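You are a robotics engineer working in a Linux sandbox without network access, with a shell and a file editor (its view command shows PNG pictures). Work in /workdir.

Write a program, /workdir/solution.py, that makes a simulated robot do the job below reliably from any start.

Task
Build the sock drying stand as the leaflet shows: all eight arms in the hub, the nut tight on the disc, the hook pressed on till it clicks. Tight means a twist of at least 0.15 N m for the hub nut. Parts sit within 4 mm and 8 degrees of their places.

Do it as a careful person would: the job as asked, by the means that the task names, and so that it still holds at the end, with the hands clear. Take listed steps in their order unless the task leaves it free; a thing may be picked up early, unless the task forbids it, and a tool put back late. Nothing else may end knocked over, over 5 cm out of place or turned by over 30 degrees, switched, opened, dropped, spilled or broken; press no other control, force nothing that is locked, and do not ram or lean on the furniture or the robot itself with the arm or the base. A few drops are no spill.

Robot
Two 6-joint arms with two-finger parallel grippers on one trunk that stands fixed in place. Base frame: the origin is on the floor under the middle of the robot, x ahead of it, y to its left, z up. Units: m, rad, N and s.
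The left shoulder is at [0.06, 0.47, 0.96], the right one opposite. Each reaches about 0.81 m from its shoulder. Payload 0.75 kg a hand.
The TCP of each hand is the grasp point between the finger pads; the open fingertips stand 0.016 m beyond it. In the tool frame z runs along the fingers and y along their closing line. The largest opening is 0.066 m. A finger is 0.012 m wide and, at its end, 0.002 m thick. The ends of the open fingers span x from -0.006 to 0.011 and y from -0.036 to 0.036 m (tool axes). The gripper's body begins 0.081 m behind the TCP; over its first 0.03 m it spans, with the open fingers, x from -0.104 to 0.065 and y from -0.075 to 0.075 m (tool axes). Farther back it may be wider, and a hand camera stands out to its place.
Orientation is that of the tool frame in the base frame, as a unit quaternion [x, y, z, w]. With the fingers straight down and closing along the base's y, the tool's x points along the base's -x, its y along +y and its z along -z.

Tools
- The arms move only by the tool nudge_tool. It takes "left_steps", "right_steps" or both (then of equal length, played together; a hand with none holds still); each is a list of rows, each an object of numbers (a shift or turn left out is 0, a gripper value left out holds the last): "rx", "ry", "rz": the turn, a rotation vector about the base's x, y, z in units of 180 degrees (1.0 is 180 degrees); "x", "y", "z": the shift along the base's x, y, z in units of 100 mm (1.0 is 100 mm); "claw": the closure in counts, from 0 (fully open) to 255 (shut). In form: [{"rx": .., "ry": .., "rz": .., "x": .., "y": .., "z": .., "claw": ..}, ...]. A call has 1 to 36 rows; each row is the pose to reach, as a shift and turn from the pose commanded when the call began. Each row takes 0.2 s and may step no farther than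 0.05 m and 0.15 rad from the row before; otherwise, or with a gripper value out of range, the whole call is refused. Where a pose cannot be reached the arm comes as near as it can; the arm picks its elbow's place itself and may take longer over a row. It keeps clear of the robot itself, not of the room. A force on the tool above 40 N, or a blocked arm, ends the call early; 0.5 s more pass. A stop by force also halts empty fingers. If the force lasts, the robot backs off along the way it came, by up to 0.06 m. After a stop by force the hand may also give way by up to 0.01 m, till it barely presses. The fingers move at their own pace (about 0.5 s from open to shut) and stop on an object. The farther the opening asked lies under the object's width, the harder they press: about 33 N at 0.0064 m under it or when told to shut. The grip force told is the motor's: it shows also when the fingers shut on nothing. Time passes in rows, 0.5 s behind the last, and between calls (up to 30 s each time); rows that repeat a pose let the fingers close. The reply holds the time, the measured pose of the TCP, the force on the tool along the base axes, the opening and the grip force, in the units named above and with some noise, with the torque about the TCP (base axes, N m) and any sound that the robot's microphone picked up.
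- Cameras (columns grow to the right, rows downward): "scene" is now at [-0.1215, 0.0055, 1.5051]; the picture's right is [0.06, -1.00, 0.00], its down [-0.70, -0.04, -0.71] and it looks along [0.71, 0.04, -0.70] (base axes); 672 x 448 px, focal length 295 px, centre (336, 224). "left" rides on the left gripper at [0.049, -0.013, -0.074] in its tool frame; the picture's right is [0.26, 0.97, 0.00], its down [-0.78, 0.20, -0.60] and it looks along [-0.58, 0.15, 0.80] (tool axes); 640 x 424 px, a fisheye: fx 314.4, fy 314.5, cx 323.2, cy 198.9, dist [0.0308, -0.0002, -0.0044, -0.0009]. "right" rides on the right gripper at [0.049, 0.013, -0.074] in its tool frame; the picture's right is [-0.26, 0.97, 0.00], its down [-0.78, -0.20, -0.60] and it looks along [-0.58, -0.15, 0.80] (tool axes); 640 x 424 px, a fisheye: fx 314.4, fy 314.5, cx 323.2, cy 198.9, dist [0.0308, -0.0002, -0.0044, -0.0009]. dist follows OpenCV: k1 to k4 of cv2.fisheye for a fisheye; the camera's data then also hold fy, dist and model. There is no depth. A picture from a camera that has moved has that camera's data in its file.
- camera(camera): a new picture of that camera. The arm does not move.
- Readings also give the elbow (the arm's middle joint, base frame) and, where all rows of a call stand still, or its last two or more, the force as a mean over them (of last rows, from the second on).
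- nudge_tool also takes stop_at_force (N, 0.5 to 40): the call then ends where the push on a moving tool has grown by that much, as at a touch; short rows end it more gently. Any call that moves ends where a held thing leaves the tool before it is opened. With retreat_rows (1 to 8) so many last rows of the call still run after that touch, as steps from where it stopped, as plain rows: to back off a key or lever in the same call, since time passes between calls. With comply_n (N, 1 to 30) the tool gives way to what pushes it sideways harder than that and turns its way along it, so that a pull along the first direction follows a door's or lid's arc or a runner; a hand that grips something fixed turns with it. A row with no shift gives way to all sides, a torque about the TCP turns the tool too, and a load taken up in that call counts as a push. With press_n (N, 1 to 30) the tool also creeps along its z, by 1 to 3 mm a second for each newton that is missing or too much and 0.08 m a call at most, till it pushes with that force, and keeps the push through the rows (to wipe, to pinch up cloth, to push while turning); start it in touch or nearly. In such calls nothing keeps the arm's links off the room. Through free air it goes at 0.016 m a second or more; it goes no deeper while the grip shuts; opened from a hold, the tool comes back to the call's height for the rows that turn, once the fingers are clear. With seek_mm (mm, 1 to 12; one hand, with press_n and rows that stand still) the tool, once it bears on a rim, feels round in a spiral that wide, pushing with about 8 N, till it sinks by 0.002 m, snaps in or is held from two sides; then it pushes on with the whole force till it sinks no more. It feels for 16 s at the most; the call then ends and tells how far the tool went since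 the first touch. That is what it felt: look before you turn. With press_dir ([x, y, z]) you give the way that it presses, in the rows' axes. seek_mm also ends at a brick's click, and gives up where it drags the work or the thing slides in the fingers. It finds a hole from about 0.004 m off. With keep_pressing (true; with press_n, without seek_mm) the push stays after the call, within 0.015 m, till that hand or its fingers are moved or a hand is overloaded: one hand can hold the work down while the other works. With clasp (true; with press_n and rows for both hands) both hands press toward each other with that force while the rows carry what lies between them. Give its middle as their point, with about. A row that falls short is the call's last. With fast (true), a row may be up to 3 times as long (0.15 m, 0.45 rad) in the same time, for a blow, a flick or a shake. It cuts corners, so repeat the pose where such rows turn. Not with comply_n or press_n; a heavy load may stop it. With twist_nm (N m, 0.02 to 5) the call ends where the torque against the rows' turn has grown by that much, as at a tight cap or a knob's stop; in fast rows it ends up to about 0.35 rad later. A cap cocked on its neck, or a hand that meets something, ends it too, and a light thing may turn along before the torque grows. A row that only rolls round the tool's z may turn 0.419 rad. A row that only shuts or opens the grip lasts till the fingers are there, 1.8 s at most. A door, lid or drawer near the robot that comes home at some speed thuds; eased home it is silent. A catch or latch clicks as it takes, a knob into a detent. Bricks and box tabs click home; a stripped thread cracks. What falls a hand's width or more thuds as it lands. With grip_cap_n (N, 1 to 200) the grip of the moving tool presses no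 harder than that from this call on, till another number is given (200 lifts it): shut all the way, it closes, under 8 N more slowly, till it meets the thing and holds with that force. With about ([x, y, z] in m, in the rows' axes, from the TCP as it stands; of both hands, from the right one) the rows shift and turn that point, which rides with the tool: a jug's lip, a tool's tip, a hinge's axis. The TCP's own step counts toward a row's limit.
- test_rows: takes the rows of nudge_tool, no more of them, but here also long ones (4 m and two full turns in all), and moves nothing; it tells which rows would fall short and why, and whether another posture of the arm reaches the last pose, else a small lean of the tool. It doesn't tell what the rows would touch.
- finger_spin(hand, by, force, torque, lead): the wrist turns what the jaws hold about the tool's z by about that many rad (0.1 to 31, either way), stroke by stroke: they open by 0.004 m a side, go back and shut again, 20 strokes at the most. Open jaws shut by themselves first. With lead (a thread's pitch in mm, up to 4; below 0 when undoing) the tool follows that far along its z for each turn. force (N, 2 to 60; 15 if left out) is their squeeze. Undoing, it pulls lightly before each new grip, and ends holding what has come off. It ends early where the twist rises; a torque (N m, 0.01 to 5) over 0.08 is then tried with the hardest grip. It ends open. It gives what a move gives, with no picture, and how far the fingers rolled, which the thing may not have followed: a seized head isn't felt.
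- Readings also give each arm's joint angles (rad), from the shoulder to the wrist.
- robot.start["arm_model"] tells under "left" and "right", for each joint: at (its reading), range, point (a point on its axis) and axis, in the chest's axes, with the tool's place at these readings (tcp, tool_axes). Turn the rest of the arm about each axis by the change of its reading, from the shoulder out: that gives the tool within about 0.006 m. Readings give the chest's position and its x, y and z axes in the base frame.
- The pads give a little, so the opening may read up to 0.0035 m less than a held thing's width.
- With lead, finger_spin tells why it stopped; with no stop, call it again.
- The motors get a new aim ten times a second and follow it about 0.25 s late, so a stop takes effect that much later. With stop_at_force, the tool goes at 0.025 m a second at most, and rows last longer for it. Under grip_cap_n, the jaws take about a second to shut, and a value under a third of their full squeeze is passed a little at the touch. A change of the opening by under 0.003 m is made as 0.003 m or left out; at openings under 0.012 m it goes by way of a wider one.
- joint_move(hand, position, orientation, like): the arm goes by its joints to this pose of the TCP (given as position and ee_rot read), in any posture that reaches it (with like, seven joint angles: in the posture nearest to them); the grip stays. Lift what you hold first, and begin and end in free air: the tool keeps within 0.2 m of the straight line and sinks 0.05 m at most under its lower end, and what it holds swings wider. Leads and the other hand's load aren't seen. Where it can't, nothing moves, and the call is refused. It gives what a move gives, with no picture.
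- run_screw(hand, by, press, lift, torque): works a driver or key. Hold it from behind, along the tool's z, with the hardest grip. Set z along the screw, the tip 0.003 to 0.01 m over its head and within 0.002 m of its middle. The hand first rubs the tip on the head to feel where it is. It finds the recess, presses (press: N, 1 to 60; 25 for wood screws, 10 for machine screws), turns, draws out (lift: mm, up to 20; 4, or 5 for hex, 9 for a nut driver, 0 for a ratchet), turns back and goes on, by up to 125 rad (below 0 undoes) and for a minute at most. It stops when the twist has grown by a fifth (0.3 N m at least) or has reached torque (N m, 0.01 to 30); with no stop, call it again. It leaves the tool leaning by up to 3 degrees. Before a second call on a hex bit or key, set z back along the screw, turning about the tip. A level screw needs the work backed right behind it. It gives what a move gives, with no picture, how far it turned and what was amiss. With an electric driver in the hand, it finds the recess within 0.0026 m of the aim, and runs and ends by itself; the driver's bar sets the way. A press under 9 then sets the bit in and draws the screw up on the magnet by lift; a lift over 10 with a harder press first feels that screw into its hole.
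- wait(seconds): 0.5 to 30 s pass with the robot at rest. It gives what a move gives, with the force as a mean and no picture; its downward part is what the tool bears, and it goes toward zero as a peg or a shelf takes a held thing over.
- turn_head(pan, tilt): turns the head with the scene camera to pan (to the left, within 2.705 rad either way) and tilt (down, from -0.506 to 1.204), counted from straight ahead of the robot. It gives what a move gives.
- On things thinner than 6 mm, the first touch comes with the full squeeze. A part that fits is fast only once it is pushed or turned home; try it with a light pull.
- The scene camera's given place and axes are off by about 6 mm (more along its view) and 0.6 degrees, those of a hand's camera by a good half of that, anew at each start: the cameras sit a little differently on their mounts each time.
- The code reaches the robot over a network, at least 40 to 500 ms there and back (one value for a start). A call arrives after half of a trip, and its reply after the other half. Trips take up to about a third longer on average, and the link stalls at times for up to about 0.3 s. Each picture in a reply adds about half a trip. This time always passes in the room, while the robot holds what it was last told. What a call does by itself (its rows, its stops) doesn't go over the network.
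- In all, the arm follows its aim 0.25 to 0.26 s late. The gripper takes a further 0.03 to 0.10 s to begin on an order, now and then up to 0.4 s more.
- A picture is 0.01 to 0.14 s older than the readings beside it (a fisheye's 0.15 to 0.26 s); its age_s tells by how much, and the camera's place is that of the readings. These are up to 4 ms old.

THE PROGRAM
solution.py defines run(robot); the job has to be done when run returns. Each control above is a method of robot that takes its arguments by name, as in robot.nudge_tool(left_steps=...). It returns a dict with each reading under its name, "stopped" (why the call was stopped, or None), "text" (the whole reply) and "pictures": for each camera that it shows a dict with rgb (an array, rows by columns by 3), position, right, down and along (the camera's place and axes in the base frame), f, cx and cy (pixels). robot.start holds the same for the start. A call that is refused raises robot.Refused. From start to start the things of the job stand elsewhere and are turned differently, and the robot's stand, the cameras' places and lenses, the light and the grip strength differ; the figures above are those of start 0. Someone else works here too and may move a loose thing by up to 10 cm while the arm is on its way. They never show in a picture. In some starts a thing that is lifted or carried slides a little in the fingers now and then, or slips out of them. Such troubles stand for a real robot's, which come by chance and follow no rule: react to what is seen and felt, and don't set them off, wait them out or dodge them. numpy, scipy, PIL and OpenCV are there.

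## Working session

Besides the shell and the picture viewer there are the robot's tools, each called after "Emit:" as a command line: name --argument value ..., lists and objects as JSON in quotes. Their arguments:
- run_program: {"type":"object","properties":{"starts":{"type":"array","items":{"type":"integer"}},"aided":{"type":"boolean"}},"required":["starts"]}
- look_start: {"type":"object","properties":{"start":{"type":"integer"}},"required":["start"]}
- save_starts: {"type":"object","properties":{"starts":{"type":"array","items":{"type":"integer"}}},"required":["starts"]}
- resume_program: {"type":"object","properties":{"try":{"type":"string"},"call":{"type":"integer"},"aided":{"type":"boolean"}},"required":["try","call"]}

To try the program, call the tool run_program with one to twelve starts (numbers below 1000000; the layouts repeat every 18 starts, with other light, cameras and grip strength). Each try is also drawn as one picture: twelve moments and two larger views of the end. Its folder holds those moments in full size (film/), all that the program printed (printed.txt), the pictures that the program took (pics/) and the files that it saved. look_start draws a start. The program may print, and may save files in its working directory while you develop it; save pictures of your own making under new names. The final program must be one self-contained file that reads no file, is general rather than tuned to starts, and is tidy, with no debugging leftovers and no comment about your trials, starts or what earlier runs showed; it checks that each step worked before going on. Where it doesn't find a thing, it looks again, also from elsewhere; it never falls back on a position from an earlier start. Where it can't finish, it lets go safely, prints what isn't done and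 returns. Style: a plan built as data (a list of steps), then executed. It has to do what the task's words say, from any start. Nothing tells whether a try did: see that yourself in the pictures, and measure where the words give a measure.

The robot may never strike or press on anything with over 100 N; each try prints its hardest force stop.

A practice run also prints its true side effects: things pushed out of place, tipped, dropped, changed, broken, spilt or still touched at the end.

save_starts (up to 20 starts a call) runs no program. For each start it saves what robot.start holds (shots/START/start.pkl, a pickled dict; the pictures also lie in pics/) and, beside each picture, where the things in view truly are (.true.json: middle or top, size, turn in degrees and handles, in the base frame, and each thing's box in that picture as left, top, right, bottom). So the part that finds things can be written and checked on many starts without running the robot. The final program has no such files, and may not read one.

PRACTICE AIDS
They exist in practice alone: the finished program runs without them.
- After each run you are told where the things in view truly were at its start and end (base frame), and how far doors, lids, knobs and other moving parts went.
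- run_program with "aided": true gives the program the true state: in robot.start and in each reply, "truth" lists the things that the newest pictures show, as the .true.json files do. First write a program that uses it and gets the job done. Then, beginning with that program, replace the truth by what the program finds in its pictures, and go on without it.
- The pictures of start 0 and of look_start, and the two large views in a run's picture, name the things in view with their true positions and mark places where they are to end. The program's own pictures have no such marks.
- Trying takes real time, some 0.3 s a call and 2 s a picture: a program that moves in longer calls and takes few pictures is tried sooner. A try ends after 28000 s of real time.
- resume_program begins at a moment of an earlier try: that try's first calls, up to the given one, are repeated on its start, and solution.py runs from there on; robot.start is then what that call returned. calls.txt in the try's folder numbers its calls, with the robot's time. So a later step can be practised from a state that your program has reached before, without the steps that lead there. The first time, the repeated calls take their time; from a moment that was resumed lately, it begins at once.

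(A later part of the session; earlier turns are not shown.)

```bash
cd /workdir && ls && cat build.sh && ls runs | tail -8 && grep -E "Trouble|TEST|CRASH" runs/058*/dbg.txt | cut -c1-220 | head -70
```

```text
__pycache__
build.sh
d.sh
dev
pics
runs
shots
solution.py
src
start0
#!/bin/sh
cd /workdir
if [ -n "$1" ]; then cat src/*.py dev/log.py "$@" > solution.py; else cat src/*.py | grep -v '^ *dbg(' > solution.py; fi
python3 -m py_compile solution.py
057_start68
057_start89
057_start90
058_start1026
058_start1028
058_start42
058_start68
058_start89
runs/058_start1026/dbg.txt:[140 v43 265s] PRINT Trouble with 'hub onto the pole': stopped in row 6 (right hand): the held thing left the tool; the commanded pose is now the measured one.
runs/058_start1026/dbg.txt:[236 v62 448s] TEST again 1
runs/058_start1026/dbg.txt:[239 v63 455s] TEST rolled
runs/058_start1026/dbg.txt:[295 v75 540s] TEST slip at 12.3
runs/058_start1026/dbg.txt:[297 v75 543s] PRINT Trouble with 'arm 2 into the hub': test slip.
runs/058_start1026/dbg.txt:[320 v81 595s] PRINT Trouble with 'arm 3 into the hub': stopped in row 9 (left hand): the held thing left the tool; the commanded pose is now the measured one.
runs/058_start1026/dbg.txt:[352 v89 651s] TEST slip at 12.1
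runs/058_start1026/dbg.txt:[354 v89 654s] PRINT Trouble with 'arm 3 into the hub': test slip.
runs/058_start1026/dbg.txt:[393 v101 727s] TEST again 4
runs/058_start1026/dbg.txt:[396 v102 735s] TEST rolled
runs/058_start1026/dbg.txt:[407 v103 751s] PRINT Trouble with 'arm 4 into the hub': the arm jams in the hub.
runs/058_start1026/dbg.txt:[439 v113 811s] TEST slip at 13.0
runs/058_start1026/dbg.txt:[441 v113 813s] PRINT Trouble with 'arm 5 into the hub': test slip.
runs/058_start1028/dbg.txt:[213 v60 394s] TEST again 1
runs/058_start1028/dbg.txt:[216 v61 410s] TEST rolled
runs/058_start1028/dbg.txt:[276 v73 494s] TEST slip at 12.0
runs/058_start1028/dbg.txt:[278 v73 496s] PRINT Trouble with 'arm 2 into the hub': test slip.
runs/058_start1028/dbg.txt:[316 v83 570s] TEST slip at 13.7
runs/058_start1028/dbg.txt:[318 v83 573s] PRINT Trouble with 'arm 3 into the hub': test slip.
runs/058_start1028/dbg.txt:[361 v95 644s] TEST again 4
runs/058_start1028/dbg.txt:[364 v96 657s] TEST rolled
runs/058_start1028/dbg.txt:[409 v108 724s] TEST slip at 9.8
runs/058_start1028/dbg.txt:[411 v108 727s] PRINT Trouble with 'arm 5 into the hub': test slip.
runs/058_start42/dbg.txt:[208 v58 415s] TEST again 1
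runs/058_start42/dbg.txt:[211 v59 432s] TEST rolled
runs/058_start42/dbg.txt:[221 v60 448s] PRINT Trouble with 'arm 1 into the hub': the arm jams in the hub.
runs/058_start42/dbg.txt:[294 v93 652s] PRINT Trouble with 'arm 1 into the hub': the arm is not where it was.
runs/058_start42/dbg.txt:[327 v103 745s] PRINT Trouble with 'arm 1 into the hub': the arm jams in the hub.
runs/058_start42/dbg.txt:[401 v121 881s] TEST slip at 13.0
runs/058_start42/dbg.txt:[403 v121 884s] PRINT Trouble with 'arm 2 into the hub': test slip.
runs/058_start42/dbg.txt:[442 v131 961s] TEST slip at 13.0
runs/058_start42/dbg.txt:[444 v131 964s] PRINT Trouble with 'arm 3 into the hub': test slip.
runs/058_start42/dbg.txt:[490 v143 1050s] TEST again 4
runs/058_start42/dbg.txt:[493 v144 1058s] TEST rolled
runs/058_start42/dbg.txt:[505 v145 1076s] PRINT Trouble with 'arm 4 into the hub': the arm jams in the hub.
runs/058_start42/dbg.txt:[551 v155 1172s] TEST slip at 14.0
runs/058_start42/dbg.txt:[553 v155 1175s] PRINT Trouble with 'arm 5 into the hub': test slip.
runs/058_start68/dbg.txt:[197 v56 335s] TEST again 1
runs/058_start68/dbg.txt:[200 v57 341s] TEST rolled
runs/058_start68/dbg.txt:[259 v69 417s] TEST slip at 11.5
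runs/058_start68/dbg.txt:[261 v69 419s] PRINT Trouble with 'arm 2 into the hub': test slip.
runs/058_start68/dbg.txt:[295 v79 487s] TEST slip at 12.3
runs/058_start68/dbg.txt:[297 v79 490s] PRINT Trouble with 'arm 3 into the hub': test slip.
runs/058_start68/dbg.txt:[344 v91 559s] TEST again 4
runs/058_start68/dbg.txt:[347 v92 565s] TEST rolled
runs/058_start68/dbg.txt:[360 v93 580s] PRINT Trouble with 'arm 4 into the hub': the arm jams in the hub.
runs/058_start68/dbg.txt:[395 v103 637s] TEST slip at 12.9
runs/058_start68/dbg.txt:[397 v103 639s] PRINT Trouble with 'arm 5 into the hub': test slip.
runs/058_start89/dbg.txt:[174 v52 317s] PRINT Trouble with 'arm 1 into the hub': the arm is not to be seen in the fingers.
runs/058_start89/dbg.txt:[248 v67 421s] TEST slip at 10.7
runs/058_start89/dbg.txt:[250 v67 423s] PRINT Trouble with 'arm 2 into the hub': test slip.
runs/058_start89/dbg.txt:[289 v77 489s] TEST slip at 13.5
runs/058_start89/dbg.txt:[291 v77 491s] PRINT Trouble with 'arm 3 into the hub': test slip.
runs/058_start89/dbg.txt:[343 v87 567s] PRINT Trouble with 'arm 4 into the hub': the arm does not find its way in.
runs/058_start89/dbg.txt:[391 v98 635s] TEST slip at 12.4
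runs/058_start89/dbg.txt:[393 v98 637s] PRINT Trouble with 'arm 5 into the hub': test slip.
```

```bash
cd /workdir && ./build.sh && wc solution.py && awk 'length>124' solution.py | head; grep -n -i -E "dbg|truth|debug|open\(|pickle|TODO" solution.py | head; python3 dev/unused.py
```

```text
  2459  15380 125718 solution.py
unused globals ['__add__']
attrs set()
undefined {'failure', 'refusal'}
```

```bash
cd /workdir && cp solution.py dev/final_v5.py && rm -rf dev/src_v5 && cp -r src dev/src_v5 && md5sum solution.py && tail -75 solution.py
```

```text
500c5b2714eb87b1b8d2da7ac97af985  solution.py
            sunk = shift(z=-np.clip(gap(), 0, PITCH * rolled / 32))
            start, nut.pose = sunk @ start, sunk @ nut.pose @ turn("z", -rolled * np.pi / 16)
            if tight() or not gripping():
                break
            arm.play([arm.aim] + over(arm.tool()), opening=0.044)
        self.let_go(arm, grip.width)
        self.watch(arm, nut.pose[:3, 3], FROM_THE_SIDE)
        self.see_seat(nut, disc, [arm])
        if abs(gap()) > 2 * MM:
            self.tight_twists.clear()
        if not tight():
            raise Failure("the nut is not tight on the disc")
        print(f"The nut is on the disc, with a twist of about {self.tight_twists[-1]:.2f} N m.")

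    def press_on(self, hook):
        """Takes the hook from above, if it can with the fingertips on its sleeve, and bears down harder till it clicks."""
        def clicked():
            since_it_came_off = self.rig.sounds.split("pop")[-1]
            return "snap" in since_it_came_off or "click" in since_it_came_off

        if clicked():
            return
        site = self.site(hook, [hook.pose], 0, PRESSING_GRIPS)
        carry = best_carry(site, site)
        if not carry:
            raise Failure("no grip suits the hook")
        arm = self.arms[carry[1]]
        self.grasp(arm, hook, site.choices[carry[2]])
        q = arm.joints()
        for push in range(6, 48, 3):
            arm.play(arm.aims([q], -push * UP))
            if clicked() or arm.reading("ft_force")[2] > 36:
                break
        arm.relax()
        self.let_go(arm)
        if not clicked():
            raise Failure("the hook has not clicked")


# ---------------------------------------------------------------- the plan

PLAN = [
    ("find the parts", Builder.get_bearings),
    ("place the foot", Builder.place_foot),
    ("pole into the foot", Builder.mount, POLE_IN_FOOT),
    ("hub onto the pole", Builder.mount, HUB_ON_POLE),
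    ("order the pockets", Builder.order_pockets),
    *((f"arm {number} into the hub", Builder.mount, joint) for number, joint in enumerate(ARM_IN_HUB, 1)),
    ("disc onto the hub", Builder.mount, DISC_ON_HUB),
    ("nut tight on the disc", Builder.mount, NUT_ON_STUD, Builder.tighten),
    ("hook pressed on till it clicks", Builder.mount, HOOK_ON_PIN, Builder.press_on),
]
LAST_STEP = ("hands clear", Builder.clear_hands)
TRIES = 12


def carry_out(builder, name, action, *arguments):
    """Does a step, and does it anew where it fails. Tells whether it got done."""
    for failures in range(TRIES):
        try:
            if failures:
                builder.recover(empty_handed=failures % 3 == 0)
            action(builder, *arguments)
            return True
        except Exception as failure:
            print(f"Trouble with '{name}': {failure}.")
    return False


def run(robot):
    builder = Builder(robot)
    undone = list(itertools.dropwhile(lambda step: carry_out(builder, *step), PLAN))
    if not carry_out(builder, *LAST_STEP):
        undone.append(LAST_STEP)
    print("Not done: " + "; ".join(step[0] for step in undone) if undone else "The stand is built.")
```

Emit:
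run_program --starts '[96,97,98,99,100,101,102]'

```text
start 96: the program ran to its end; ended at 1184 s after 721 calls; force stops 0; side effects: none; picture: runs/059_start96/film.png
truly, at the start (base frame, m): sock stand foot middle [0.571, -0.045, 0.768], turned -134.0 degrees; square pole middle [0.638, -0.422, 0.821], turned -77.0 degrees; sock stand hub middle [0.615, -0.351, 0.794], turned -104.0 degrees; peg arm middle [0.417, 0.183, 0.782], turned -80.0 degrees; peg arm middle [0.452, 0.189, 0.782], turned -80.0 degrees; peg arm middle [0.488, 0.195, 0.782], turned -80.0 degrees; peg arm middle [0.523, 0.202, 0.782], turned -80.0 degrees; peg arm middle [0.559, 0.208, 0.782], turned -80.0 degrees; peg arm middle [0.594, 0.214, 0.782], turned -80.0 degrees; peg arm middle [0.629, 0.221, 0.782], turned -80.0 degrees; peg arm middle [0.665, 0.227, 0.782], turned -80.0 degrees; locking disc middle [0.468, -0.353, 0.751], turned 155.0 degrees; hub nut middle [0.369, -0.394, 0.752], turned -21.0 degrees; sock stand hook middle [0.54, -0.337, 0.752], turned 108.0 degrees
truly, at the end (base frame, m): sock stand foot middle [0.386, -0.012, 0.768], turned -126.0 degrees; square pole middle [0.386, -0.012, 0.829], turned -36.0 degrees; sock stand hub middle [0.386, -0.012, 0.914], turned -36.0 degrees; peg arm middle [0.306, -0.023, 0.91], turned -173.0 degrees; peg arm middle [0.435, 0.053, 0.91], turned 52.0 degrees; peg arm middle [0.374, 0.069, 0.91], turned 98.0 degrees; peg arm middle [0.321, 0.037, 0.91], turned 142.0 degrees; peg arm middle [0.398, -0.092, 0.91], turned -82.0 degrees; peg arm middle [0.452, -0.06, 0.91], turned -37.0 degrees; peg arm middle [0.467, -0.001, 0.91], turned 7.0 degrees; peg arm middle [0.338, -0.077, 0.91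], turned -127.0 degrees; locking disc middle [0.386, -0.011, 0.947], turned -52.0 degrees; hub nut middle [0.386, -0.012, 0.966], turned 106.0 degrees; sock stand hook middle [0.386, -0.012, 1.002], turned -176.0 degrees
The nut is on the disc, with a twist of about 0.29 N m.
The stand is built.

start 97: the program ran to its end; ended at 1155 s after 701 calls; force stops 0; side effects: none; picture: runs/059_start97/film.png
truly, at the start (base frame, m): sock stand foot middle [0.359, 0.138, 0.778], turned -25.0 degrees; square pole middle [0.54, -0.213, 0.83], turned -85.0 degrees; sock stand hub middle [0.546, -0.106, 0.804], turned -34.0 degrees; peg arm middle [0.236, 0.462, 0.791], turned -108.0 degrees; peg arm middle [0.27, 0.45, 0.791], turned -108.0 degrees; peg arm middle [0.304, 0.439, 0.791], turned -108.0 degrees; peg arm middle [0.338, 0.428, 0.791], turned -108.0 degrees; peg arm middle [0.372, 0.416, 0.791], turned -108.0 degrees; peg arm middle [0.406, 0.405, 0.791], turned -108.0 degrees; peg arm middle [0.441, 0.394, 0.791], turned -108.0 degrees; peg arm middle [0.475, 0.382, 0.791], turned -108.0 degrees; locking disc middle [0.432, -0.243, 0.76], turned -21.0 degrees; hub nut middle [0.248, -0.184, 0.762], turned -63.0 degrees; sock stand hook middle [0.34, -0.23, 0.762], turned -135.0 degrees; arm board middle [0.354, 0.418, 0.778], turned -108.0 degrees; hub board middle [0.446, -0.176, 0.761], turned -85.0 degrees
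truly, at the end (base frame, m): sock stand foot middle [0.34, 0.11, 0.778], turned -34.0 degrees; square pole middle [0.34, 0.11, 0.838], turned -124.0 degrees; sock stand hub middle [0.34, 0.11, 0.924], turned -34.0 degrees; peg arm middle [0.327, 0.19, 0.919], turned 99.0 degrees; peg arm middle [0.42, 0.124, 0.919], turned 10.0 degrees; peg arm middle [0.26, 0.097, 0.919], turned -171.0 degrees; peg arm middle [0.354, 0.03, 0.919], turned -81.0 degrees; peg arm middle [0.387, 0.176, 0.919], turned 54.0 degrees; peg arm middle [0.407, 0.064, 0.919], turned -35.0 degrees; peg arm middle [0.293, 0.044, 0.919], turned -126.0 degrees; peg arm middle [0.273, 0.156, 0.919], turned 145.0 degrees; locking disc middle [0.34, 0.11, 0.956], turned -106.0 degrees; hub nut middle [0.34, 0.11, 0.975], turned 160.0 degrees; sock stand hook middle [0.34, 0.11, 1.011], turned -173.0 degrees; arm board middle [0.346, 0.418, 0.778], turned -107.0 degrees
Trouble with 'hub onto the pole': the hub is not where it was.
Trouble with 'arm 2 into the hub': the arm does not find its way in.
The nut is on the disc, with a twist of about 0.29 N m.
The stand is built.

start 98: the program ran to its end; ended at 1100 s after 706 calls; force stops 0; side effects: none; picture: runs/059_start98/film.png
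truly, at the start (base frame, m): sock stand foot middle [0.477, -0.001, 0.777], turned 12.0 degrees; square pole middle [0.594, -0.331, 0.829], turned -91.0 degrees; sock stand hub middle [0.606, -0.226, 0.803], turned -43.0 degrees; peg arm middle [0.376, 0.337, 0.79], turned -89.0 degrees; peg arm middle [0.412, 0.337, 0.79], turned -89.0 degrees; peg arm middle [0.448, 0.338, 0.79], turned -89.0 degrees; peg arm middle [0.484, 0.338, 0.79], turned -89.0 degrees; peg arm middle [0.52, 0.339, 0.79], turned -89.0 degrees; peg arm middle [0.556, 0.339, 0.79], turned -89.0 degrees; peg arm middle [0.592, 0.34, 0.79], turned -89.0 degrees; peg arm middle [0.628, 0.34, 0.79], turned -89.0 degrees; locking disc middle [0.358, -0.246, 0.755], turned 30.0 degrees; hub nut middle [0.536, -0.297, 0.769], turned 83.0 degrees; sock stand hook middle [0.48, -0.265, 0.761], turned -47.0 degrees; arm board middle [0.502, 0.334, 0.777], turned -89.0 degrees; hub board middle [0.505, -0.285, 0.76], turned -91.0 degrees
truly, at the end (base frame, m): sock stand foot middle [0.393, 0.056, 0.777], turned 18.0 degrees; square pole middle [0.393, 0.056, 0.837], turned -162.0 degrees; sock stand hub middle [0.393, 0.057, 0.923], turned 18.0 degrees; peg arm middle [0.315, 0.033, 0.918], turned -164.0 degrees; peg arm middle [0.415, -0.022, 0.918], turned -75.0 degrees; peg arm middle [0.37, 0.135, 0.918], turned 107.0 degrees; peg arm middle [0.471, 0.081, 0.918], turned 17.0 degrees; peg arm middle [0.353, -0.014, 0.918], turned -120.0 degrees; peg arm middle [0.321, 0.095, 0.918], turned 152.0 degrees; peg arm middle [0.432, 0.128, 0.918], turned 61.0 degrees; peg arm middle [0.464, 0.018, 0.918], turned -29.0 degrees; locking disc middle [0.393, 0.057, 0.955], turned -108.0 degrees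; hub nut middle [0.393, 0.057, 0.974], turned 130.0 degrees; sock stand hook middle [0.393, 0.057, 1.01], turned 175.0 degrees
The nut is on the disc, with a twist of about 0.40 N m.
The stand is built.

start 99: the program ran to its end; ended at 1087 s after 727 calls; force stops 0; side effects: none; picture: runs/059_start99/film.png
truly, at the start (base frame, m): sock stand foot middle [0.465, 0.025, 0.776], turned 145.0 degrees; square pole middle [0.606, -0.349, 0.828], turned -85.0 degrees; sock stand hub middle [0.484, -0.259, 0.802], turned -107.0 degrees; peg arm middle [0.303, 0.291, 0.789], turned -86.0 degrees; peg arm middle [0.339, 0.294, 0.789], turned -86.0 degrees; peg arm middle [0.375, 0.296, 0.789], turned -86.0 degrees; peg arm middle [0.41, 0.299, 0.789], turned -86.0 degrees; peg arm middle [0.446, 0.301, 0.789], turned -86.0 degrees; peg arm middle [0.482, 0.304, 0.789], turned -86.0 degrees; peg arm middle [0.518, 0.307, 0.789], turned -86.0 degrees; peg arm middle [0.554, 0.309, 0.789], turned -86.0 degrees; locking disc middle [0.355, -0.366, 0.75], turned 121.0 degrees; hub nut middle [0.654, -0.327, 0.761], turned -80.0 degrees; sock stand hook middle [0.587, -0.256, 0.76], turned -24.0 degrees; arm board middle [0.429, 0.296, 0.776], turned -86.0 degrees; hub board middle [0.512, -0.312, 0.759], turned -85.0 degrees
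truly, at the end (base frame, m): sock stand foot middle [0.343, 0.037, 0.776], turned 138.0 degrees; square pole middle [0.343, 0.037, 0.836], turned -42.0 degrees; sock stand hub middle [0.343, 0.037, 0.922], turned -132.0 degrees; peg arm middle [0.284, 0.093, 0.917], turned 136.0 degrees; peg arm middle [0.399, 0.096, 0.917], turned 46.0 degrees; peg arm middle [0.403, -0.018, 0.917], turned -43.0 degrees; peg arm middle [0.288, -0.023, 0.917], turned -133.0 degrees; peg arm middle [0.345, -0.044, 0.917], turned -89.0 degrees; peg arm middle [0.262, 0.033, 0.918], turned -177.0 degrees; peg arm middle [0.424, 0.04, 0.917], turned 2.0 degrees; peg arm middle [0.341, 0.118, 0.917], turned 91.0 degrees; locking disc middle [0.344, 0.037, 0.954], turned -29.0 degrees; hub nut middle [0.343, 0.037, 0.974], turned -96.0 degrees; sock stand hook middle [0.343, 0.037, 1.009], turned -151.0 degrees
The nut is on the disc, with a twist of about 0.33 N m.
The stand is built.

start 100: the program ran to its end; ended at 1367 s after 740 calls; force stops 0; side effects: none; picture: runs/059_start100/film.png
truly, at the start (base frame, m): sock stand foot middle [0.476, 0.064, 0.778], turned -173.0 degrees; square pole middle [0.538, -0.276, 0.831], turned -79.0 degrees; sock stand hub middle [0.354, -0.228, 0.805], turned 24.0 degrees; peg arm middle [0.299, 0.333, 0.792], turned -95.0 degrees; peg arm middle [0.335, 0.33, 0.792], turned -95.0 degrees; peg arm middle [0.37, 0.326, 0.792], turned -95.0 degrees; peg arm middle [0.406, 0.323, 0.792], turned -95.0 degrees; peg arm middle [0.442, 0.32, 0.792], turned -95.0 degrees; peg arm middle [0.478, 0.317, 0.792], turned -95.0 degrees; peg arm middle [0.514, 0.314, 0.792], turned -95.0 degrees; peg arm middle [0.55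, 0.311, 0.792], turned -95.0 degrees; locking disc middle [0.447, -0.25, 0.761], turned -31.0 degrees; hub nut middle [0.339, -0.379, 0.762], turned 87.0 degrees; sock stand hook middle [0.598, -0.249, 0.755], turned -94.0 degrees; arm board middle [0.424, 0.318, 0.779], turned -95.0 degrees; hub board middle [0.442, -0.249, 0.762], turned -79.0 degrees
truly, at the end (base frame, m): sock stand foot middle [0.392, 0.058, 0.778], turned 179.0 degrees; square pole middle [0.392, 0.058, 0.839], turned -91.0 degrees; sock stand hub middle [0.392, 0.057, 0.925], turned -1.0 degrees; peg arm middle [0.311, 0.059, 0.92], turned 178.0 degrees; peg arm middle [0.452, 0.113, 0.92], turned 43.0 degrees; peg arm middle [0.335, 0.116, 0.92], turned 134.0 degrees; peg arm middle [0.332, 0.002, 0.92], turned -137.0 degrees; peg arm middle [0.448, -0.002, 0.92], turned -47.0 degrees; peg arm middle [0.389, -0.024, 0.92], turned -93.0 degrees; peg arm middle [0.473, 0.054, 0.92], turned -3.0 degrees; peg arm middle [0.395, 0.139, 0.92], turned 88.0 degrees; locking disc middle [0.392, 0.058, 0.957], turned -109.0 degrees; hub nut middle [0.392, 0.057, 0.976], turned -127.0 degrees; sock stand hook middle [0.392, 0.057, 1.012], turned -174.0 degrees; arm board middle [0.42, 0.32, 0.779], turned -95.0 degrees
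Trouble with 'arm 3 into the hub': stopped in row 7 (left hand): the held thing left the tool; the commanded pose is now the measured one.
The arm has slipped.
Trouble with 'nut tight on the disc': the nut does not find its way in.
The nut is on the disc, with a twist of about 0.31 N m.
The stand is built.

start 101: the program ran to its end; ended at 1134 s after 662 calls; force stops 0; side effects: none; picture: runs/059_start101/film.png
truly, at the start (base frame, m): sock stand foot middle [0.486, 0.056, 0.767], turned 100.0 degrees; square pole middle [0.511, -0.359, 0.82], turned -88.0 degrees; sock stand hub middle [0.3, -0.486, 0.766], turned 165.0 degrees; peg arm middle [0.323, 0.284, 0.781], turned -81.0 degrees; peg arm middle [0.359, 0.29, 0.781], turned -81.0 degrees; peg arm middle [0.394, 0.295, 0.781], turned -81.0 degrees; peg arm middle [0.43, 0.301, 0.781], turned -81.0 degrees; peg arm middle [0.465, 0.307, 0.781], turned -81.0 degrees; peg arm middle [0.501, 0.313, 0.781], turned -81.0 degrees; peg arm middle [0.536, 0.319, 0.781], turned -81.0 degrees; peg arm middle [0.572, 0.325, 0.781], turned -81.0 degrees; locking disc middle [0.413, -0.279, 0.75], turned 35.0 degrees; hub nut middle [0.595, -0.289, 0.751], turned -44.0 degrees; sock stand hook middle [0.294, -0.29, 0.752], turned 3.0 degrees; arm board middle [0.448, 0.3, 0.768], turned -81.0 degrees; hub board middle [0.419, -0.317, 0.751], turned -88.0 degrees
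truly, at the end (base frame, m): sock stand foot middle [0.353, 0.041, 0.767], turned 105.0 degrees; square pole middle [0.353, 0.041, 0.828], turned -165.0 degrees; sock stand hub middle [0.353, 0.041, 0.914], turned -75.0 degrees; peg arm middle [0.274, 0.021, 0.909], turned -166.0 degrees; peg arm middle [0.333, 0.12, 0.909], turned 105.0 degrees; peg arm middle [0.374, -0.038, 0.909], turned -76.0 degrees; peg arm middle [0.432, 0.062, 0.909], turned 14.0 degrees; peg arm middle [0.311, -0.029, 0.909], turned -121.0 degrees; peg arm middle [0.283, 0.082, 0.909], turned 149.0 degrees; peg arm middle [0.423, 0.0, 0.909], turned -31.0 degrees; peg arm middle [0.395, 0.111, 0.909], turned 59.0 degrees; locking disc middle [0.353, 0.041, 0.946], turned -60.0 degrees; hub nut middle [0.353, 0.041, 0.965], turned -53.0 degrees; sock stand hook middle [0.353, 0.041, 1.001], turned -165.0 degrees
The nut is on the disc, with a twist of about 0.45 N m.
The stand is built.

start 102: the program ran to its end; ended at 1196 s after 656 calls; force stops 0; side effects: none; picture: runs/059_start102/film.png
truly, at the start (base frame, m): sock stand foot middle [0.366, 0.004, 0.766], turned 27.0 degrees; square pole middle [0.517, -0.328, 0.818], turned -81.0 degrees; sock stand hub middle [0.438, -0.251, 0.792], turned 55.0 degrees; peg arm middle [0.258, 0.255, 0.779], turned -91.0 degrees; peg arm middle [0.293, 0.255, 0.779], turned -91.0 degrees; peg arm middle [0.329, 0.254, 0.779], turned -91.0 degrees; peg arm middle [0.365, 0.254, 0.779], turned -91.0 degrees; peg arm middle [0.401, 0.253, 0.779], turned -91.0 degrees; peg arm middle [0.437, 0.253, 0.779], turned -91.0 degrees; peg arm middle [0.473, 0.252, 0.779], turned -91.0 degrees; peg arm middle [0.509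, 0.252, 0.779], turned -91.0 degrees; locking disc middle [0.545, -0.213, 0.746], turned 27.0 degrees; hub nut middle [0.29, -0.344, 0.751], turned 141.0 degrees; sock stand hook middle [0.296, -0.419, 0.742], turned 20.0 degrees; arm board middle [0.383, 0.249, 0.766], turned -91.0 degrees; hub board middle [0.421, -0.299, 0.749], turned -81.0 degrees
truly, at the end (base frame, m): sock stand foot middle [0.292, 0.013, 0.766], turned 13.0 degrees; square pole middle [0.292, 0.013, 0.826], turned -77.0 degrees; sock stand hub middle [0.292, 0.013, 0.912], turned -77.0 degrees; peg arm middle [0.275, 0.093, 0.907], turned 101.0 degrees; peg arm middle [0.212, -0.003, 0.907], turned -168.0 degrees; peg arm middle [0.247, -0.055, 0.907], turned -124.0 degrees; peg arm middle [0.371, 0.03, 0.907], turned 12.0 degrees; peg arm middle [0.305, -0.067, 0.907], turned -82.0 degrees; peg arm middle [0.224, 0.057, 0.907], turned 147.0 degrees; peg arm middle [0.358, -0.034, 0.907], turned -36.0 degrees; peg arm middle [0.337, 0.081, 0.907], turned 56.0 degrees; locking disc middle [0.292, 0.013, 0.944], turned 4.0 degrees; hub nut middle [0.292, 0.013, 0.963], turned 13.0 degrees; sock stand hook middle [0.291, 0.013, 0.999], turned -144.0 degrees
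The nut is on the disc, with a twist of about 0.39 N m.
The stand is built.
```

Emit:
run_program --starts '[103,104,105,106,107,108,109]'

```text
start 103: the program ran to its end; ended at 1018 s after 666 calls; force stops 0; side effects: none; picture: runs/060_start103/film.png
truly, at the start (base frame, m): sock stand foot middle [0.452, -0.076, 0.776], turned -137.0 degrees; square pole middle [0.563, -0.436, 0.828], turned -104.0 degrees; sock stand hub middle [0.306, -0.457, 0.794], turned -108.0 degrees; peg arm middle [0.331, 0.2, 0.789], turned -92.0 degrees; peg arm middle [0.367, 0.199, 0.789], turned -92.0 degrees; peg arm middle [0.403, 0.198, 0.789], turned -92.0 degrees; peg arm middle [0.439, 0.197, 0.789], turned -92.0 degrees; peg arm middle [0.475, 0.196, 0.789], turned -92.0 degrees; peg arm middle [0.511, 0.195, 0.789], turned -92.0 degrees; peg arm middle [0.547, 0.194, 0.789], turned -92.0 degrees; peg arm middle [0.583, 0.193, 0.789], turned -92.0 degrees; locking disc middle [0.369, -0.334, 0.758], turned 87.0 degrees; hub nut middle [0.497, -0.32, 0.768], turned -170.0 degrees; sock stand hook middle [0.394, -0.424, 0.759], turned -60.0 degrees; arm board middle [0.457, 0.192, 0.776], turned -92.0 degrees
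truly, at the end (base frame, m): sock stand foot middle [0.332, 0.021, 0.776], turned -121.0 degrees; square pole middle [0.332, 0.021, 0.836], turned -31.0 degrees; sock stand hub middle [0.333, 0.021, 0.922], turned 149.0 degrees; peg arm middle [0.313, 0.1, 0.917], turned 103.0 degrees; peg arm middle [0.253, 0.002, 0.917], turned -167.0 degrees; peg arm middle [0.351, -0.058, 0.917], turned -78.0 degrees; peg arm middle [0.412, 0.04, 0.917], turned 13.0 degrees; peg arm middle [0.263, 0.063, 0.917], turned 148.0 degrees; peg arm middle [0.376, 0.09, 0.917], turned 58.0 degrees; peg arm middle [0.289, -0.048, 0.917], turned -122.0 degrees; peg arm middle [0.401, -0.022, 0.917], turned -32.0 degrees; locking disc middle [0.333, 0.022, 0.954], turned -69.0 degrees; hub nut middle [0.333, 0.021, 0.973], turned -96.0 degrees; sock stand hook middle [0.332, 0.021, 1.009], turned -142.0 degrees
The nut is on the disc, with a twist of about 0.31 N m.
The stand is built.

start 104: the program ran to its end; ended at 1271 s after 762 calls; force stops 0; side effects: none; picture: runs/060_start104/film.png
truly, at the start (base frame, m): sock stand foot middle [0.494, 0.004, 0.776], turned 47.0 degrees; square pole middle [0.544, -0.379, 0.828], turned -97.0 degrees; sock stand hub middle [0.305, -0.255, 0.794], turned -11.0 degrees; peg arm middle [0.393, 0.269, 0.789], turned -98.0 degrees; peg arm middle [0.429, 0.264, 0.789], turned -98.0 degrees; peg arm middle [0.465, 0.259, 0.789], turned -98.0 degrees; peg arm middle [0.5, 0.253, 0.789], turned -98.0 degrees; peg arm middle [0.536, 0.248, 0.789], turned -98.0 degrees; peg arm middle [0.572, 0.243, 0.789], turned -98.0 degrees; peg arm middle [0.607, 0.238, 0.789], turned -98.0 degrees; peg arm middle [0.643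, 0.232, 0.789], turned -98.0 degrees; locking disc middle [0.49, -0.263, 0.758], turned 36.0 degrees; hub nut middle [0.614, -0.335, 0.76], turned 73.0 degrees; sock stand hook middle [0.56, -0.271, 0.76], turned -3.0 degrees; arm board middle [0.518, 0.247, 0.776], turned -98.0 degrees; hub board middle [0.46, -0.324, 0.759], turned -97.0 degrees
truly, at the end (base frame, m): sock stand foot middle [0.377, 0.033, 0.776], turned 56.0 degrees; square pole middle [0.377, 0.033, 0.836], turned -124.0 degrees; sock stand hub middle [0.377, 0.033, 0.922], turned -124.0 degrees; peg arm middle [0.363, 0.113, 0.917], turned 100.0 degrees; peg arm middle [0.297, 0.018, 0.917], turned -170.0 degrees; peg arm middle [0.391, -0.047, 0.917], turned -81.0 degrees; peg arm middle [0.311, 0.08, 0.917], turned 144.0 degrees; peg arm middle [0.424, 0.1, 0.917], turned 55.0 degrees; peg arm middle [0.457, 0.048, 0.917], turned 10.0 degrees; peg arm middle [0.331, -0.034, 0.917], turned -125.0 degrees; peg arm middle [0.444, -0.013, 0.917], turned -35.0 degrees; locking disc middle [0.377, 0.033, 0.954], turned 153.0 degrees; hub nut middle [0.377, 0.033, 0.974], turned 115.0 degrees; sock stand hook middle [0.377, 0.033, 1.009], turned -172.0 degrees
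Trouble with 'arm 1 into the hub': the arm does not find its way in.
Trouble with 'nut tight on the disc': the nut does not find its way in.
The nut is on the disc, with a twist of about 0.27 N m.
The stand is built.

start 105: the program ran to its end; ended at 1286 s after 735 calls; force stops 0; side effects: none; picture: runs/060_start105/film.png
truly, at the start (base frame, m): sock stand foot middle [0.441, -0.108, 0.785], turned 55.0 degrees; square pole middle [0.473, -0.377, 0.837], turned -99.0 degrees; sock stand hub middle [0.277, -0.349, 0.811], turned 31.0 degrees; peg arm middle [0.34, 0.206, 0.798], turned -98.0 degrees; peg arm middle [0.376, 0.201, 0.798], turned -98.0 degrees; peg arm middle [0.411, 0.196, 0.798], turned -98.0 degrees; peg arm middle [0.447, 0.191, 0.798], turned -98.0 degrees; peg arm middle [0.483, 0.186, 0.798], turned -98.0 degrees; peg arm middle [0.518, 0.181, 0.798], turned -98.0 degrees; peg arm middle [0.554, 0.176, 0.798], turned -98.0 degrees; peg arm middle [0.59, 0.171, 0.798], turned -98.0 degrees; locking disc middle [0.375, -0.33, 0.767], turned 156.0 degrees; sock stand hook middle [0.462, -0.414, 0.767], turned 37.0 degrees; arm board middle [0.464, 0.185, 0.785], turned -98.0 degrees; hub board middle [0.391, -0.318, 0.768], turned -99.0 degrees; sock stand leaflet middle [0.754, -0.116, 0.887], turned -99.0 degrees
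truly, at the end (base frame, m): sock stand foot middle [0.317, 0.019, 0.785], turned 61.0 degrees; square pole middle [0.317, 0.019, 0.845], turned -119.0 degrees; sock stand hub middle [0.317, 0.019, 0.931], turned -28.0 degrees; peg arm middle [0.295, 0.097, 0.927], turned 105.0 degrees; peg arm middle [0.238, -0.002, 0.926], turned -166.0 degrees; peg arm middle [0.336, -0.06, 0.926], turned -77.0 degrees; peg arm middle [0.246, 0.059, 0.926], turned 150.0 degrees; peg arm middle [0.357, 0.09, 0.926], turned 60.0 degrees; peg arm middle [0.395, 0.04, 0.926], turned 14.0 degrees; peg arm middle [0.274, -0.05, 0.926], turned -123.0 degrees; peg arm middle [0.387, -0.021, 0.926], turned -30.0 degrees; locking disc middle [0.317, 0.019, 0.963], turned -7.0 degrees; hub nut middle [0.317, 0.019, 0.983], turned -4.0 degrees; sock stand hook middle [0.316, 0.019, 1.018], turned -141.0 degrees
Trouble with 'arm 4 into the hub': the arm does not find its way in.
Trouble with 'disc onto the hub': the disc is not where it was.
The nut is on the disc, with a twist of about 0.32 N m.
The stand is built.

start 106: the program ran to its end; ended at 1150 s after 697 calls; force stops 0; side effects: none; picture: runs/060_start106/film.png
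truly, at the start (base frame, m): sock stand foot middle [0.542, 0.059, 0.77], turned -78.0 degrees; square pole middle [0.661, -0.255, 0.822], turned -73.0 degrees; sock stand hub middle [0.55, -0.268, 0.796], turned 144.0 degrees; peg arm middle [0.351, 0.361, 0.783], turned -99.0 degrees; peg arm middle [0.387, 0.355, 0.783], turned -99.0 degrees; peg arm middle [0.422, 0.349, 0.783], turned -99.0 degrees; peg arm middle [0.458, 0.343, 0.783], turned -99.0 degrees; peg arm middle [0.493, 0.337, 0.783], turned -99.0 degrees; peg arm middle [0.529, 0.331, 0.783], turned -99.0 degrees; peg arm middle [0.565, 0.326, 0.783], turned -99.0 degrees; peg arm middle [0.6, 0.32, 0.783], turned -99.0 degrees; locking disc middle [0.683, -0.182, 0.75], turned 23.0 degrees; hub nut middle [0.385, -0.338, 0.754], turned 164.0 degrees; sock stand hook middle [0.608, -0.215, 0.754], turned -127.0 degrees; arm board middle [0.475, 0.336, 0.77], turned -99.0 degrees; hub board middle [0.562, -0.238, 0.753], turned -73.0 degrees
truly, at the end (base frame, m): sock stand foot middle [0.396, 0.071, 0.77], turned -73.0 degrees; square pole middle [0.396, 0.071, 0.83], turned -72.0 degrees; sock stand hub middle [0.396, 0.071, 0.916], turned 110.0 degrees; peg arm middle [0.358, -0.002, 0.911], turned -117.0 degrees; peg arm middle [0.473, 0.097, 0.911], turned 18.0 degrees; peg arm middle [0.419, -0.007, 0.911], turned -74.0 degrees; peg arm middle [0.318, 0.045, 0.911], turned -162.0 degrees; peg arm middle [0.37, 0.147, 0.911], turned 109.0 degrees; peg arm middle [0.322, 0.105, 0.911], turned 155.0 degrees; peg arm middle [0.467, 0.032, 0.911], turned -29.0 degrees; peg arm middle [0.432, 0.143, 0.911], turned 63.0 degrees; locking disc middle [0.396, 0.07, 0.948], turned 79.0 degrees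; hub nut middle [0.396, 0.071, 0.967], turned 31.0 degrees; sock stand hook middle [0.632, -0.299, 0.751], turned 10.0 degrees
The nut is on the disc, with a twist of about 0.38 N m.
Trouble with 'hook pressed on till it clicks': stopped in row 5 (right hand): the held thing left the tool; the commanded pose is now the measured one.
The hook has slipped.
Trouble with 'hook pressed on till it clicks': no grip brings the hook to its place.
Trouble with 'hook pressed on till it clicks': no grip brings the hook to its place.
Trouble with 'hook pressed on till it clicks': no grip brings the hook to its place.
Trouble with 'hook pressed on till it clicks': no grip brings the hook to its place.
Trouble with 'hook pressed on till it clicks': no grip brings the hook to its place.
Trouble with 'hook pressed on till it clicks': no grip brings the hook to its place.
Trouble with 'hook pressed on till it clicks': no grip brings the hook to its place.
Trouble with 'hook pressed on till it clicks': no grip brings the hook to its place.
Trouble with 'hook pressed on till it clicks': no grip brings the hook to its place.
Trouble with 'hook pressed on till it clicks': no grip brings the hook to its place.
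Trouble with 'hook pressed on till it clicks': no grip brings the hook to its place.
Not done: hook pressed on till it clicks

start 107: the program ran to its end; ended at 1038 s after 668 calls; force stops 0; side effects: none; picture: runs/060_start107/film.png
truly, at the start (base frame, m): sock stand foot middle [0.448, 0.078, 0.769], turned -37.0 degrees; square pole middle [0.506, -0.307, 0.822], turned -86.0 degrees; sock stand hub middle [0.448, -0.194, 0.795], turned -51.0 degrees; peg arm middle [0.282, 0.406, 0.783], turned -94.0 degrees; peg arm middle [0.318, 0.403, 0.783], turned -94.0 degrees; peg arm middle [0.354, 0.4, 0.783], turned -94.0 degrees; peg arm middle [0.39, 0.398, 0.783], turned -94.0 degrees; peg arm middle [0.425, 0.395, 0.783], turned -94.0 degrees; peg arm middle [0.461, 0.393, 0.783], turned -94.0 degrees; peg arm middle [0.497, 0.39, 0.783], turned -94.0 degrees; peg arm middle [0.533, 0.388, 0.783], turned -94.0 degrees; locking disc middle [0.293, -0.324, 0.752], turned 159.0 degrees; hub nut middle [0.249, -0.19, 0.753], turned -161.0 degrees; sock stand hook middle [0.398, -0.283, 0.753], turned 127.0 degrees; arm board middle [0.407, 0.392, 0.77], turned -94.0 degrees; hub board middle [0.413, -0.269, 0.753], turned -86.0 degrees
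truly, at the end (base frame, m): sock stand foot middle [0.377, 0.061, 0.769], turned -44.0 degrees; square pole middle [0.377, 0.061, 0.83], turned -134.0 degrees; sock stand hub middle [0.377, 0.061, 0.915], turned -44.0 degrees; peg arm middle [0.459, 0.06, 0.911], turned -1.0 degrees; peg arm middle [0.32, 0.119, 0.911], turned 135.0 degrees; peg arm middle [0.376, -0.02, 0.911], turned -91.0 degrees; peg arm middle [0.434, 0.003, 0.911], turned -46.0 degrees; peg arm middle [0.319, 0.004, 0.911], turned -136.0 degrees; peg arm middle [0.435, 0.119, 0.911], turned 45.0 degrees; peg arm middle [0.296, 0.062, 0.911], turned 179.0 degrees; peg arm middle [0.378, 0.143, 0.911], turned 90.0 degrees; locking disc middle [0.377, 0.062, 0.947], turned -54.0 degrees; hub nut middle [0.377, 0.061, 0.967], turned 38.0 degrees; sock stand hook middle [0.377, 0.062, 1.003], turned 101.0 degrees; arm board middle [0.4, 0.394, 0.77], turned -93.0 degrees
The nut is on the disc, with a twist of about 0.37 N m.
The stand is built.

start 108: the program ran to its end; ended at 1168 s after 724 calls; force stops 0; side effects: none; picture: runs/060_start108/film.png
truly, at the start (base frame, m): sock stand foot middle [0.56, 0.007, 0.776], turned 132.0 degrees; square pole middle [0.603, -0.385, 0.829], turned -96.0 degrees; sock stand hub middle [0.504, -0.329, 0.802], turned 64.0 degrees; peg arm middle [0.436, 0.251, 0.79], turned -82.0 degrees; peg arm middle [0.471, 0.257, 0.79], turned -82.0 degrees; peg arm middle [0.507, 0.262, 0.79], turned -82.0 degrees; peg arm middle [0.543, 0.267, 0.79], turned -82.0 degrees; peg arm middle [0.578, 0.272, 0.79], turned -82.0 degrees; peg arm middle [0.614, 0.278, 0.79], turned -82.0 degrees; peg arm middle [0.649, 0.283, 0.79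], turned -82.0 degrees; peg arm middle [0.685, 0.288, 0.79], turned -82.0 degrees; locking disc middle [0.667, -0.381, 0.751], turned 37.0 degrees; hub nut middle [0.426, -0.396, 0.768], turned 64.0 degrees; sock stand hook middle [0.344, -0.323, 0.752], turned -111.0 degrees; arm board middle [0.561, 0.266, 0.777], turned -82.0 degrees
truly, at the end (base frame, m): sock stand foot middle [0.407, 0.069, 0.776], turned 117.0 degrees; square pole middle [0.407, 0.069, 0.837], turned -153.0 degrees; sock stand hub middle [0.407, 0.069, 0.922], turned -153.0 degrees; peg arm middle [0.333, 0.034, 0.918], turned -155.0 degrees; peg arm middle [0.372, 0.143, 0.918], turned 115.0 degrees; peg arm middle [0.33, 0.096, 0.918], turned 160.0 degrees; peg arm middle [0.434, 0.146, 0.918], turned 70.0 degrees; peg arm middle [0.441, -0.005, 0.918], turned -65.0 degrees; peg arm middle [0.48, 0.105, 0.918], turned 26.0 degrees; peg arm middle [0.38, -0.008, 0.918], turned -109.0 degrees; peg arm middle [0.483, 0.042, 0.918], turned -20.0 degrees; locking disc middle [0.407, 0.069, 0.955], turned 88.0 degrees; hub nut middle [0.407, 0.069, 0.974], turned -52.0 degrees; sock stand hook middle [0.406, 0.069, 1.01], turned -176.0 degrees
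Trouble with 'arm 1 into the hub': the arm does not find its way in.
The nut is on the disc, with a twist of about 0.37 N m.
The stand is built.

start 109: the program ran to its end; ended at 1394 s after 690 calls; force stops 0; side effects: none; picture: runs/060_start109/film.png
truly, at the start (base frame, m): sock stand foot middle [0.583, 0.127, 0.775], turned -110.0 degrees; square pole middle [0.671, -0.217, 0.827], turned -88.0 degrees; sock stand hub middle [0.659, -0.149, 0.801], turned -77.0 degrees; peg arm middle [0.412, 0.355, 0.788], turned -81.0 degrees; peg arm middle [0.447, 0.361, 0.788], turned -81.0 degrees; peg arm middle [0.483, 0.366, 0.788], turned -81.0 degrees; peg arm middle [0.519, 0.372, 0.788], turned -81.0 degrees; peg arm middle [0.554, 0.377, 0.788], turned -81.0 degrees; peg arm middle [0.59, 0.383, 0.788], turned -81.0 degrees; peg arm middle [0.625, 0.389, 0.788], turned -81.0 degrees; peg arm middle [0.661, 0.394, 0.788], turned -81.0 degrees; locking disc middle [0.414, -0.146, 0.749], turned -138.0 degrees; hub nut middle [0.561, -0.116, 0.767], turned -168.0 degrees; arm board middle [0.537, 0.371, 0.775], turned -81.0 degrees; hub board middle [0.579, -0.175, 0.758], turned -88.0 degrees
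truly, at the end (base frame, m): sock stand foot middle [0.451, 0.108, 0.775], turned -108.0 degrees; square pole middle [0.451, 0.108, 0.835], turned -18.0 degrees; sock stand hub middle [0.451, 0.108, 0.921], turned -108.0 degrees; peg arm middle [0.377, 0.074, 0.916], turned -155.0 degrees; peg arm middle [0.416, 0.182, 0.916], turned 115.0 degrees; peg arm middle [0.485, 0.034, 0.916], turned -66.0 degrees; peg arm middle [0.524, 0.144, 0.916], turned 26.0 degrees; peg arm middle [0.374, 0.135, 0.916], turned 160.0 degrees; peg arm middle [0.478, 0.185, 0.916], turned 70.0 degrees; peg arm middle [0.423, 0.032, 0.916], turned -110.0 degrees; peg arm middle [0.528, 0.081, 0.916], turned -20.0 degrees; locking disc middle [0.452, 0.108, 0.953], turned -57.0 degrees; hub nut middle [0.451, 0.108, 0.973], turned -149.0 degrees; sock stand hook middle [0.451, 0.108, 1.008], turned 177.0 degrees
The nut is on the disc, with a twist of about 0.49 N m.
The stand is built.
```

```bash
cd /workdir && md5sum solution.py dev/final_v5.py; ls runs/060_start106 runs/060_start106/film; ls runs/060_start106/pics | tail -30; tail -60 runs/060_start106/calls.txt | cut -c1-200
```

```text
500c5b2714eb87b1b8d2da7ac97af985  solution.py
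500c5b2714eb87b1b8d2da7ac97af985  dev/final_v5.py
runs/060_start106:
calls.txt
film
film.png
pics
printed.txt
solution.py

runs/060_start106/film:
00_0s.png
01_24s.png
02_64s.png
03_90s.png
04_176s.png
05_254s.png
06_375s.png
07_516s.png
08_713s.png
09_837s.png
10_978s.png
11_1150s.png
718_right.json
718_right.png
720_right.json
720_right.png
722_right.json
722_right.png
725_right.json
725_right.png
727_right.json
727_right.png
729_right.json
729_right.png
731_right.json
731_right.png
733_right.json
733_right.png
735_right.json
735_right.png
737_right.json
737_right.png
739_right.json
739_right.png
741_right.json
741_right.png
743_right.json
743_right.png
745_right.json
745_right.png
747_right.json
747_right.png
638 1026.0 s camera
639 1028.9 s nudge_tool
640 1029.0 s camera
641 1033.0 s nudge_tool
642 1033.1 s camera
643 1036.2 s nudge_tool
644 1036.3 s camera
645 1039.1 s nudge_tool
646 1039.2 s camera
647 1042.6 s nudge_tool
648 1042.7 s camera
649 1046.5 s nudge_tool
650 1046.6 s camera
651 1049.9 s nudge_tool
652 1050.0 s camera
653 1052.2 s nudge_tool
654 1052.3 s camera
655 1056.5 s nudge_tool
656 1056.7 s camera
657 1059.8 s nudge_tool
658 1059.9 s camera
659 1062.7 s nudge_tool
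660 1062.8 s camera
661 1066.8 s nudge_tool
662 1066.9 s camera
663 1070.3 s nudge_tool
664 1070.4 s camera
665 1077.4 s nudge_tool
666 1077.5 s camera
667 1081.7 s nudge_tool
668 1081.9 s camera
669 1084.0 s nudge_tool
670 1084.1 s camera
671 1086.5 s nudge_tool
672 1086.6 s camera
673 1093.3 s nudge_tool
674 1093.5 s camera
675 1097.6 s nudge_tool
676 1097.7 s camera
677 1100.0 s nudge_tool
678 1100.2 s camera
679 1107.0 s nudge_tool
680 1107.2 s camera
681 1111.3 s nudge_tool
682 1111.4 s camera
683 1113.6 s nudge_tool
684 1113.7 s camera
685 1119.7 s nudge_tool
686 1119.8 s camera
687 1125.8 s nudge_tool
688 1125.9 s camera
689 1129.7 s nudge_tool
690 1129.8 s camera
691 1135.1 s nudge_tool
692 1135.2 s camera
693 1138.3 s nudge_tool
694 1138.5 s camera
695 1143.0 s nudge_tool
696 1143.1 s camera
697 1150.0 s nudge_tool
```

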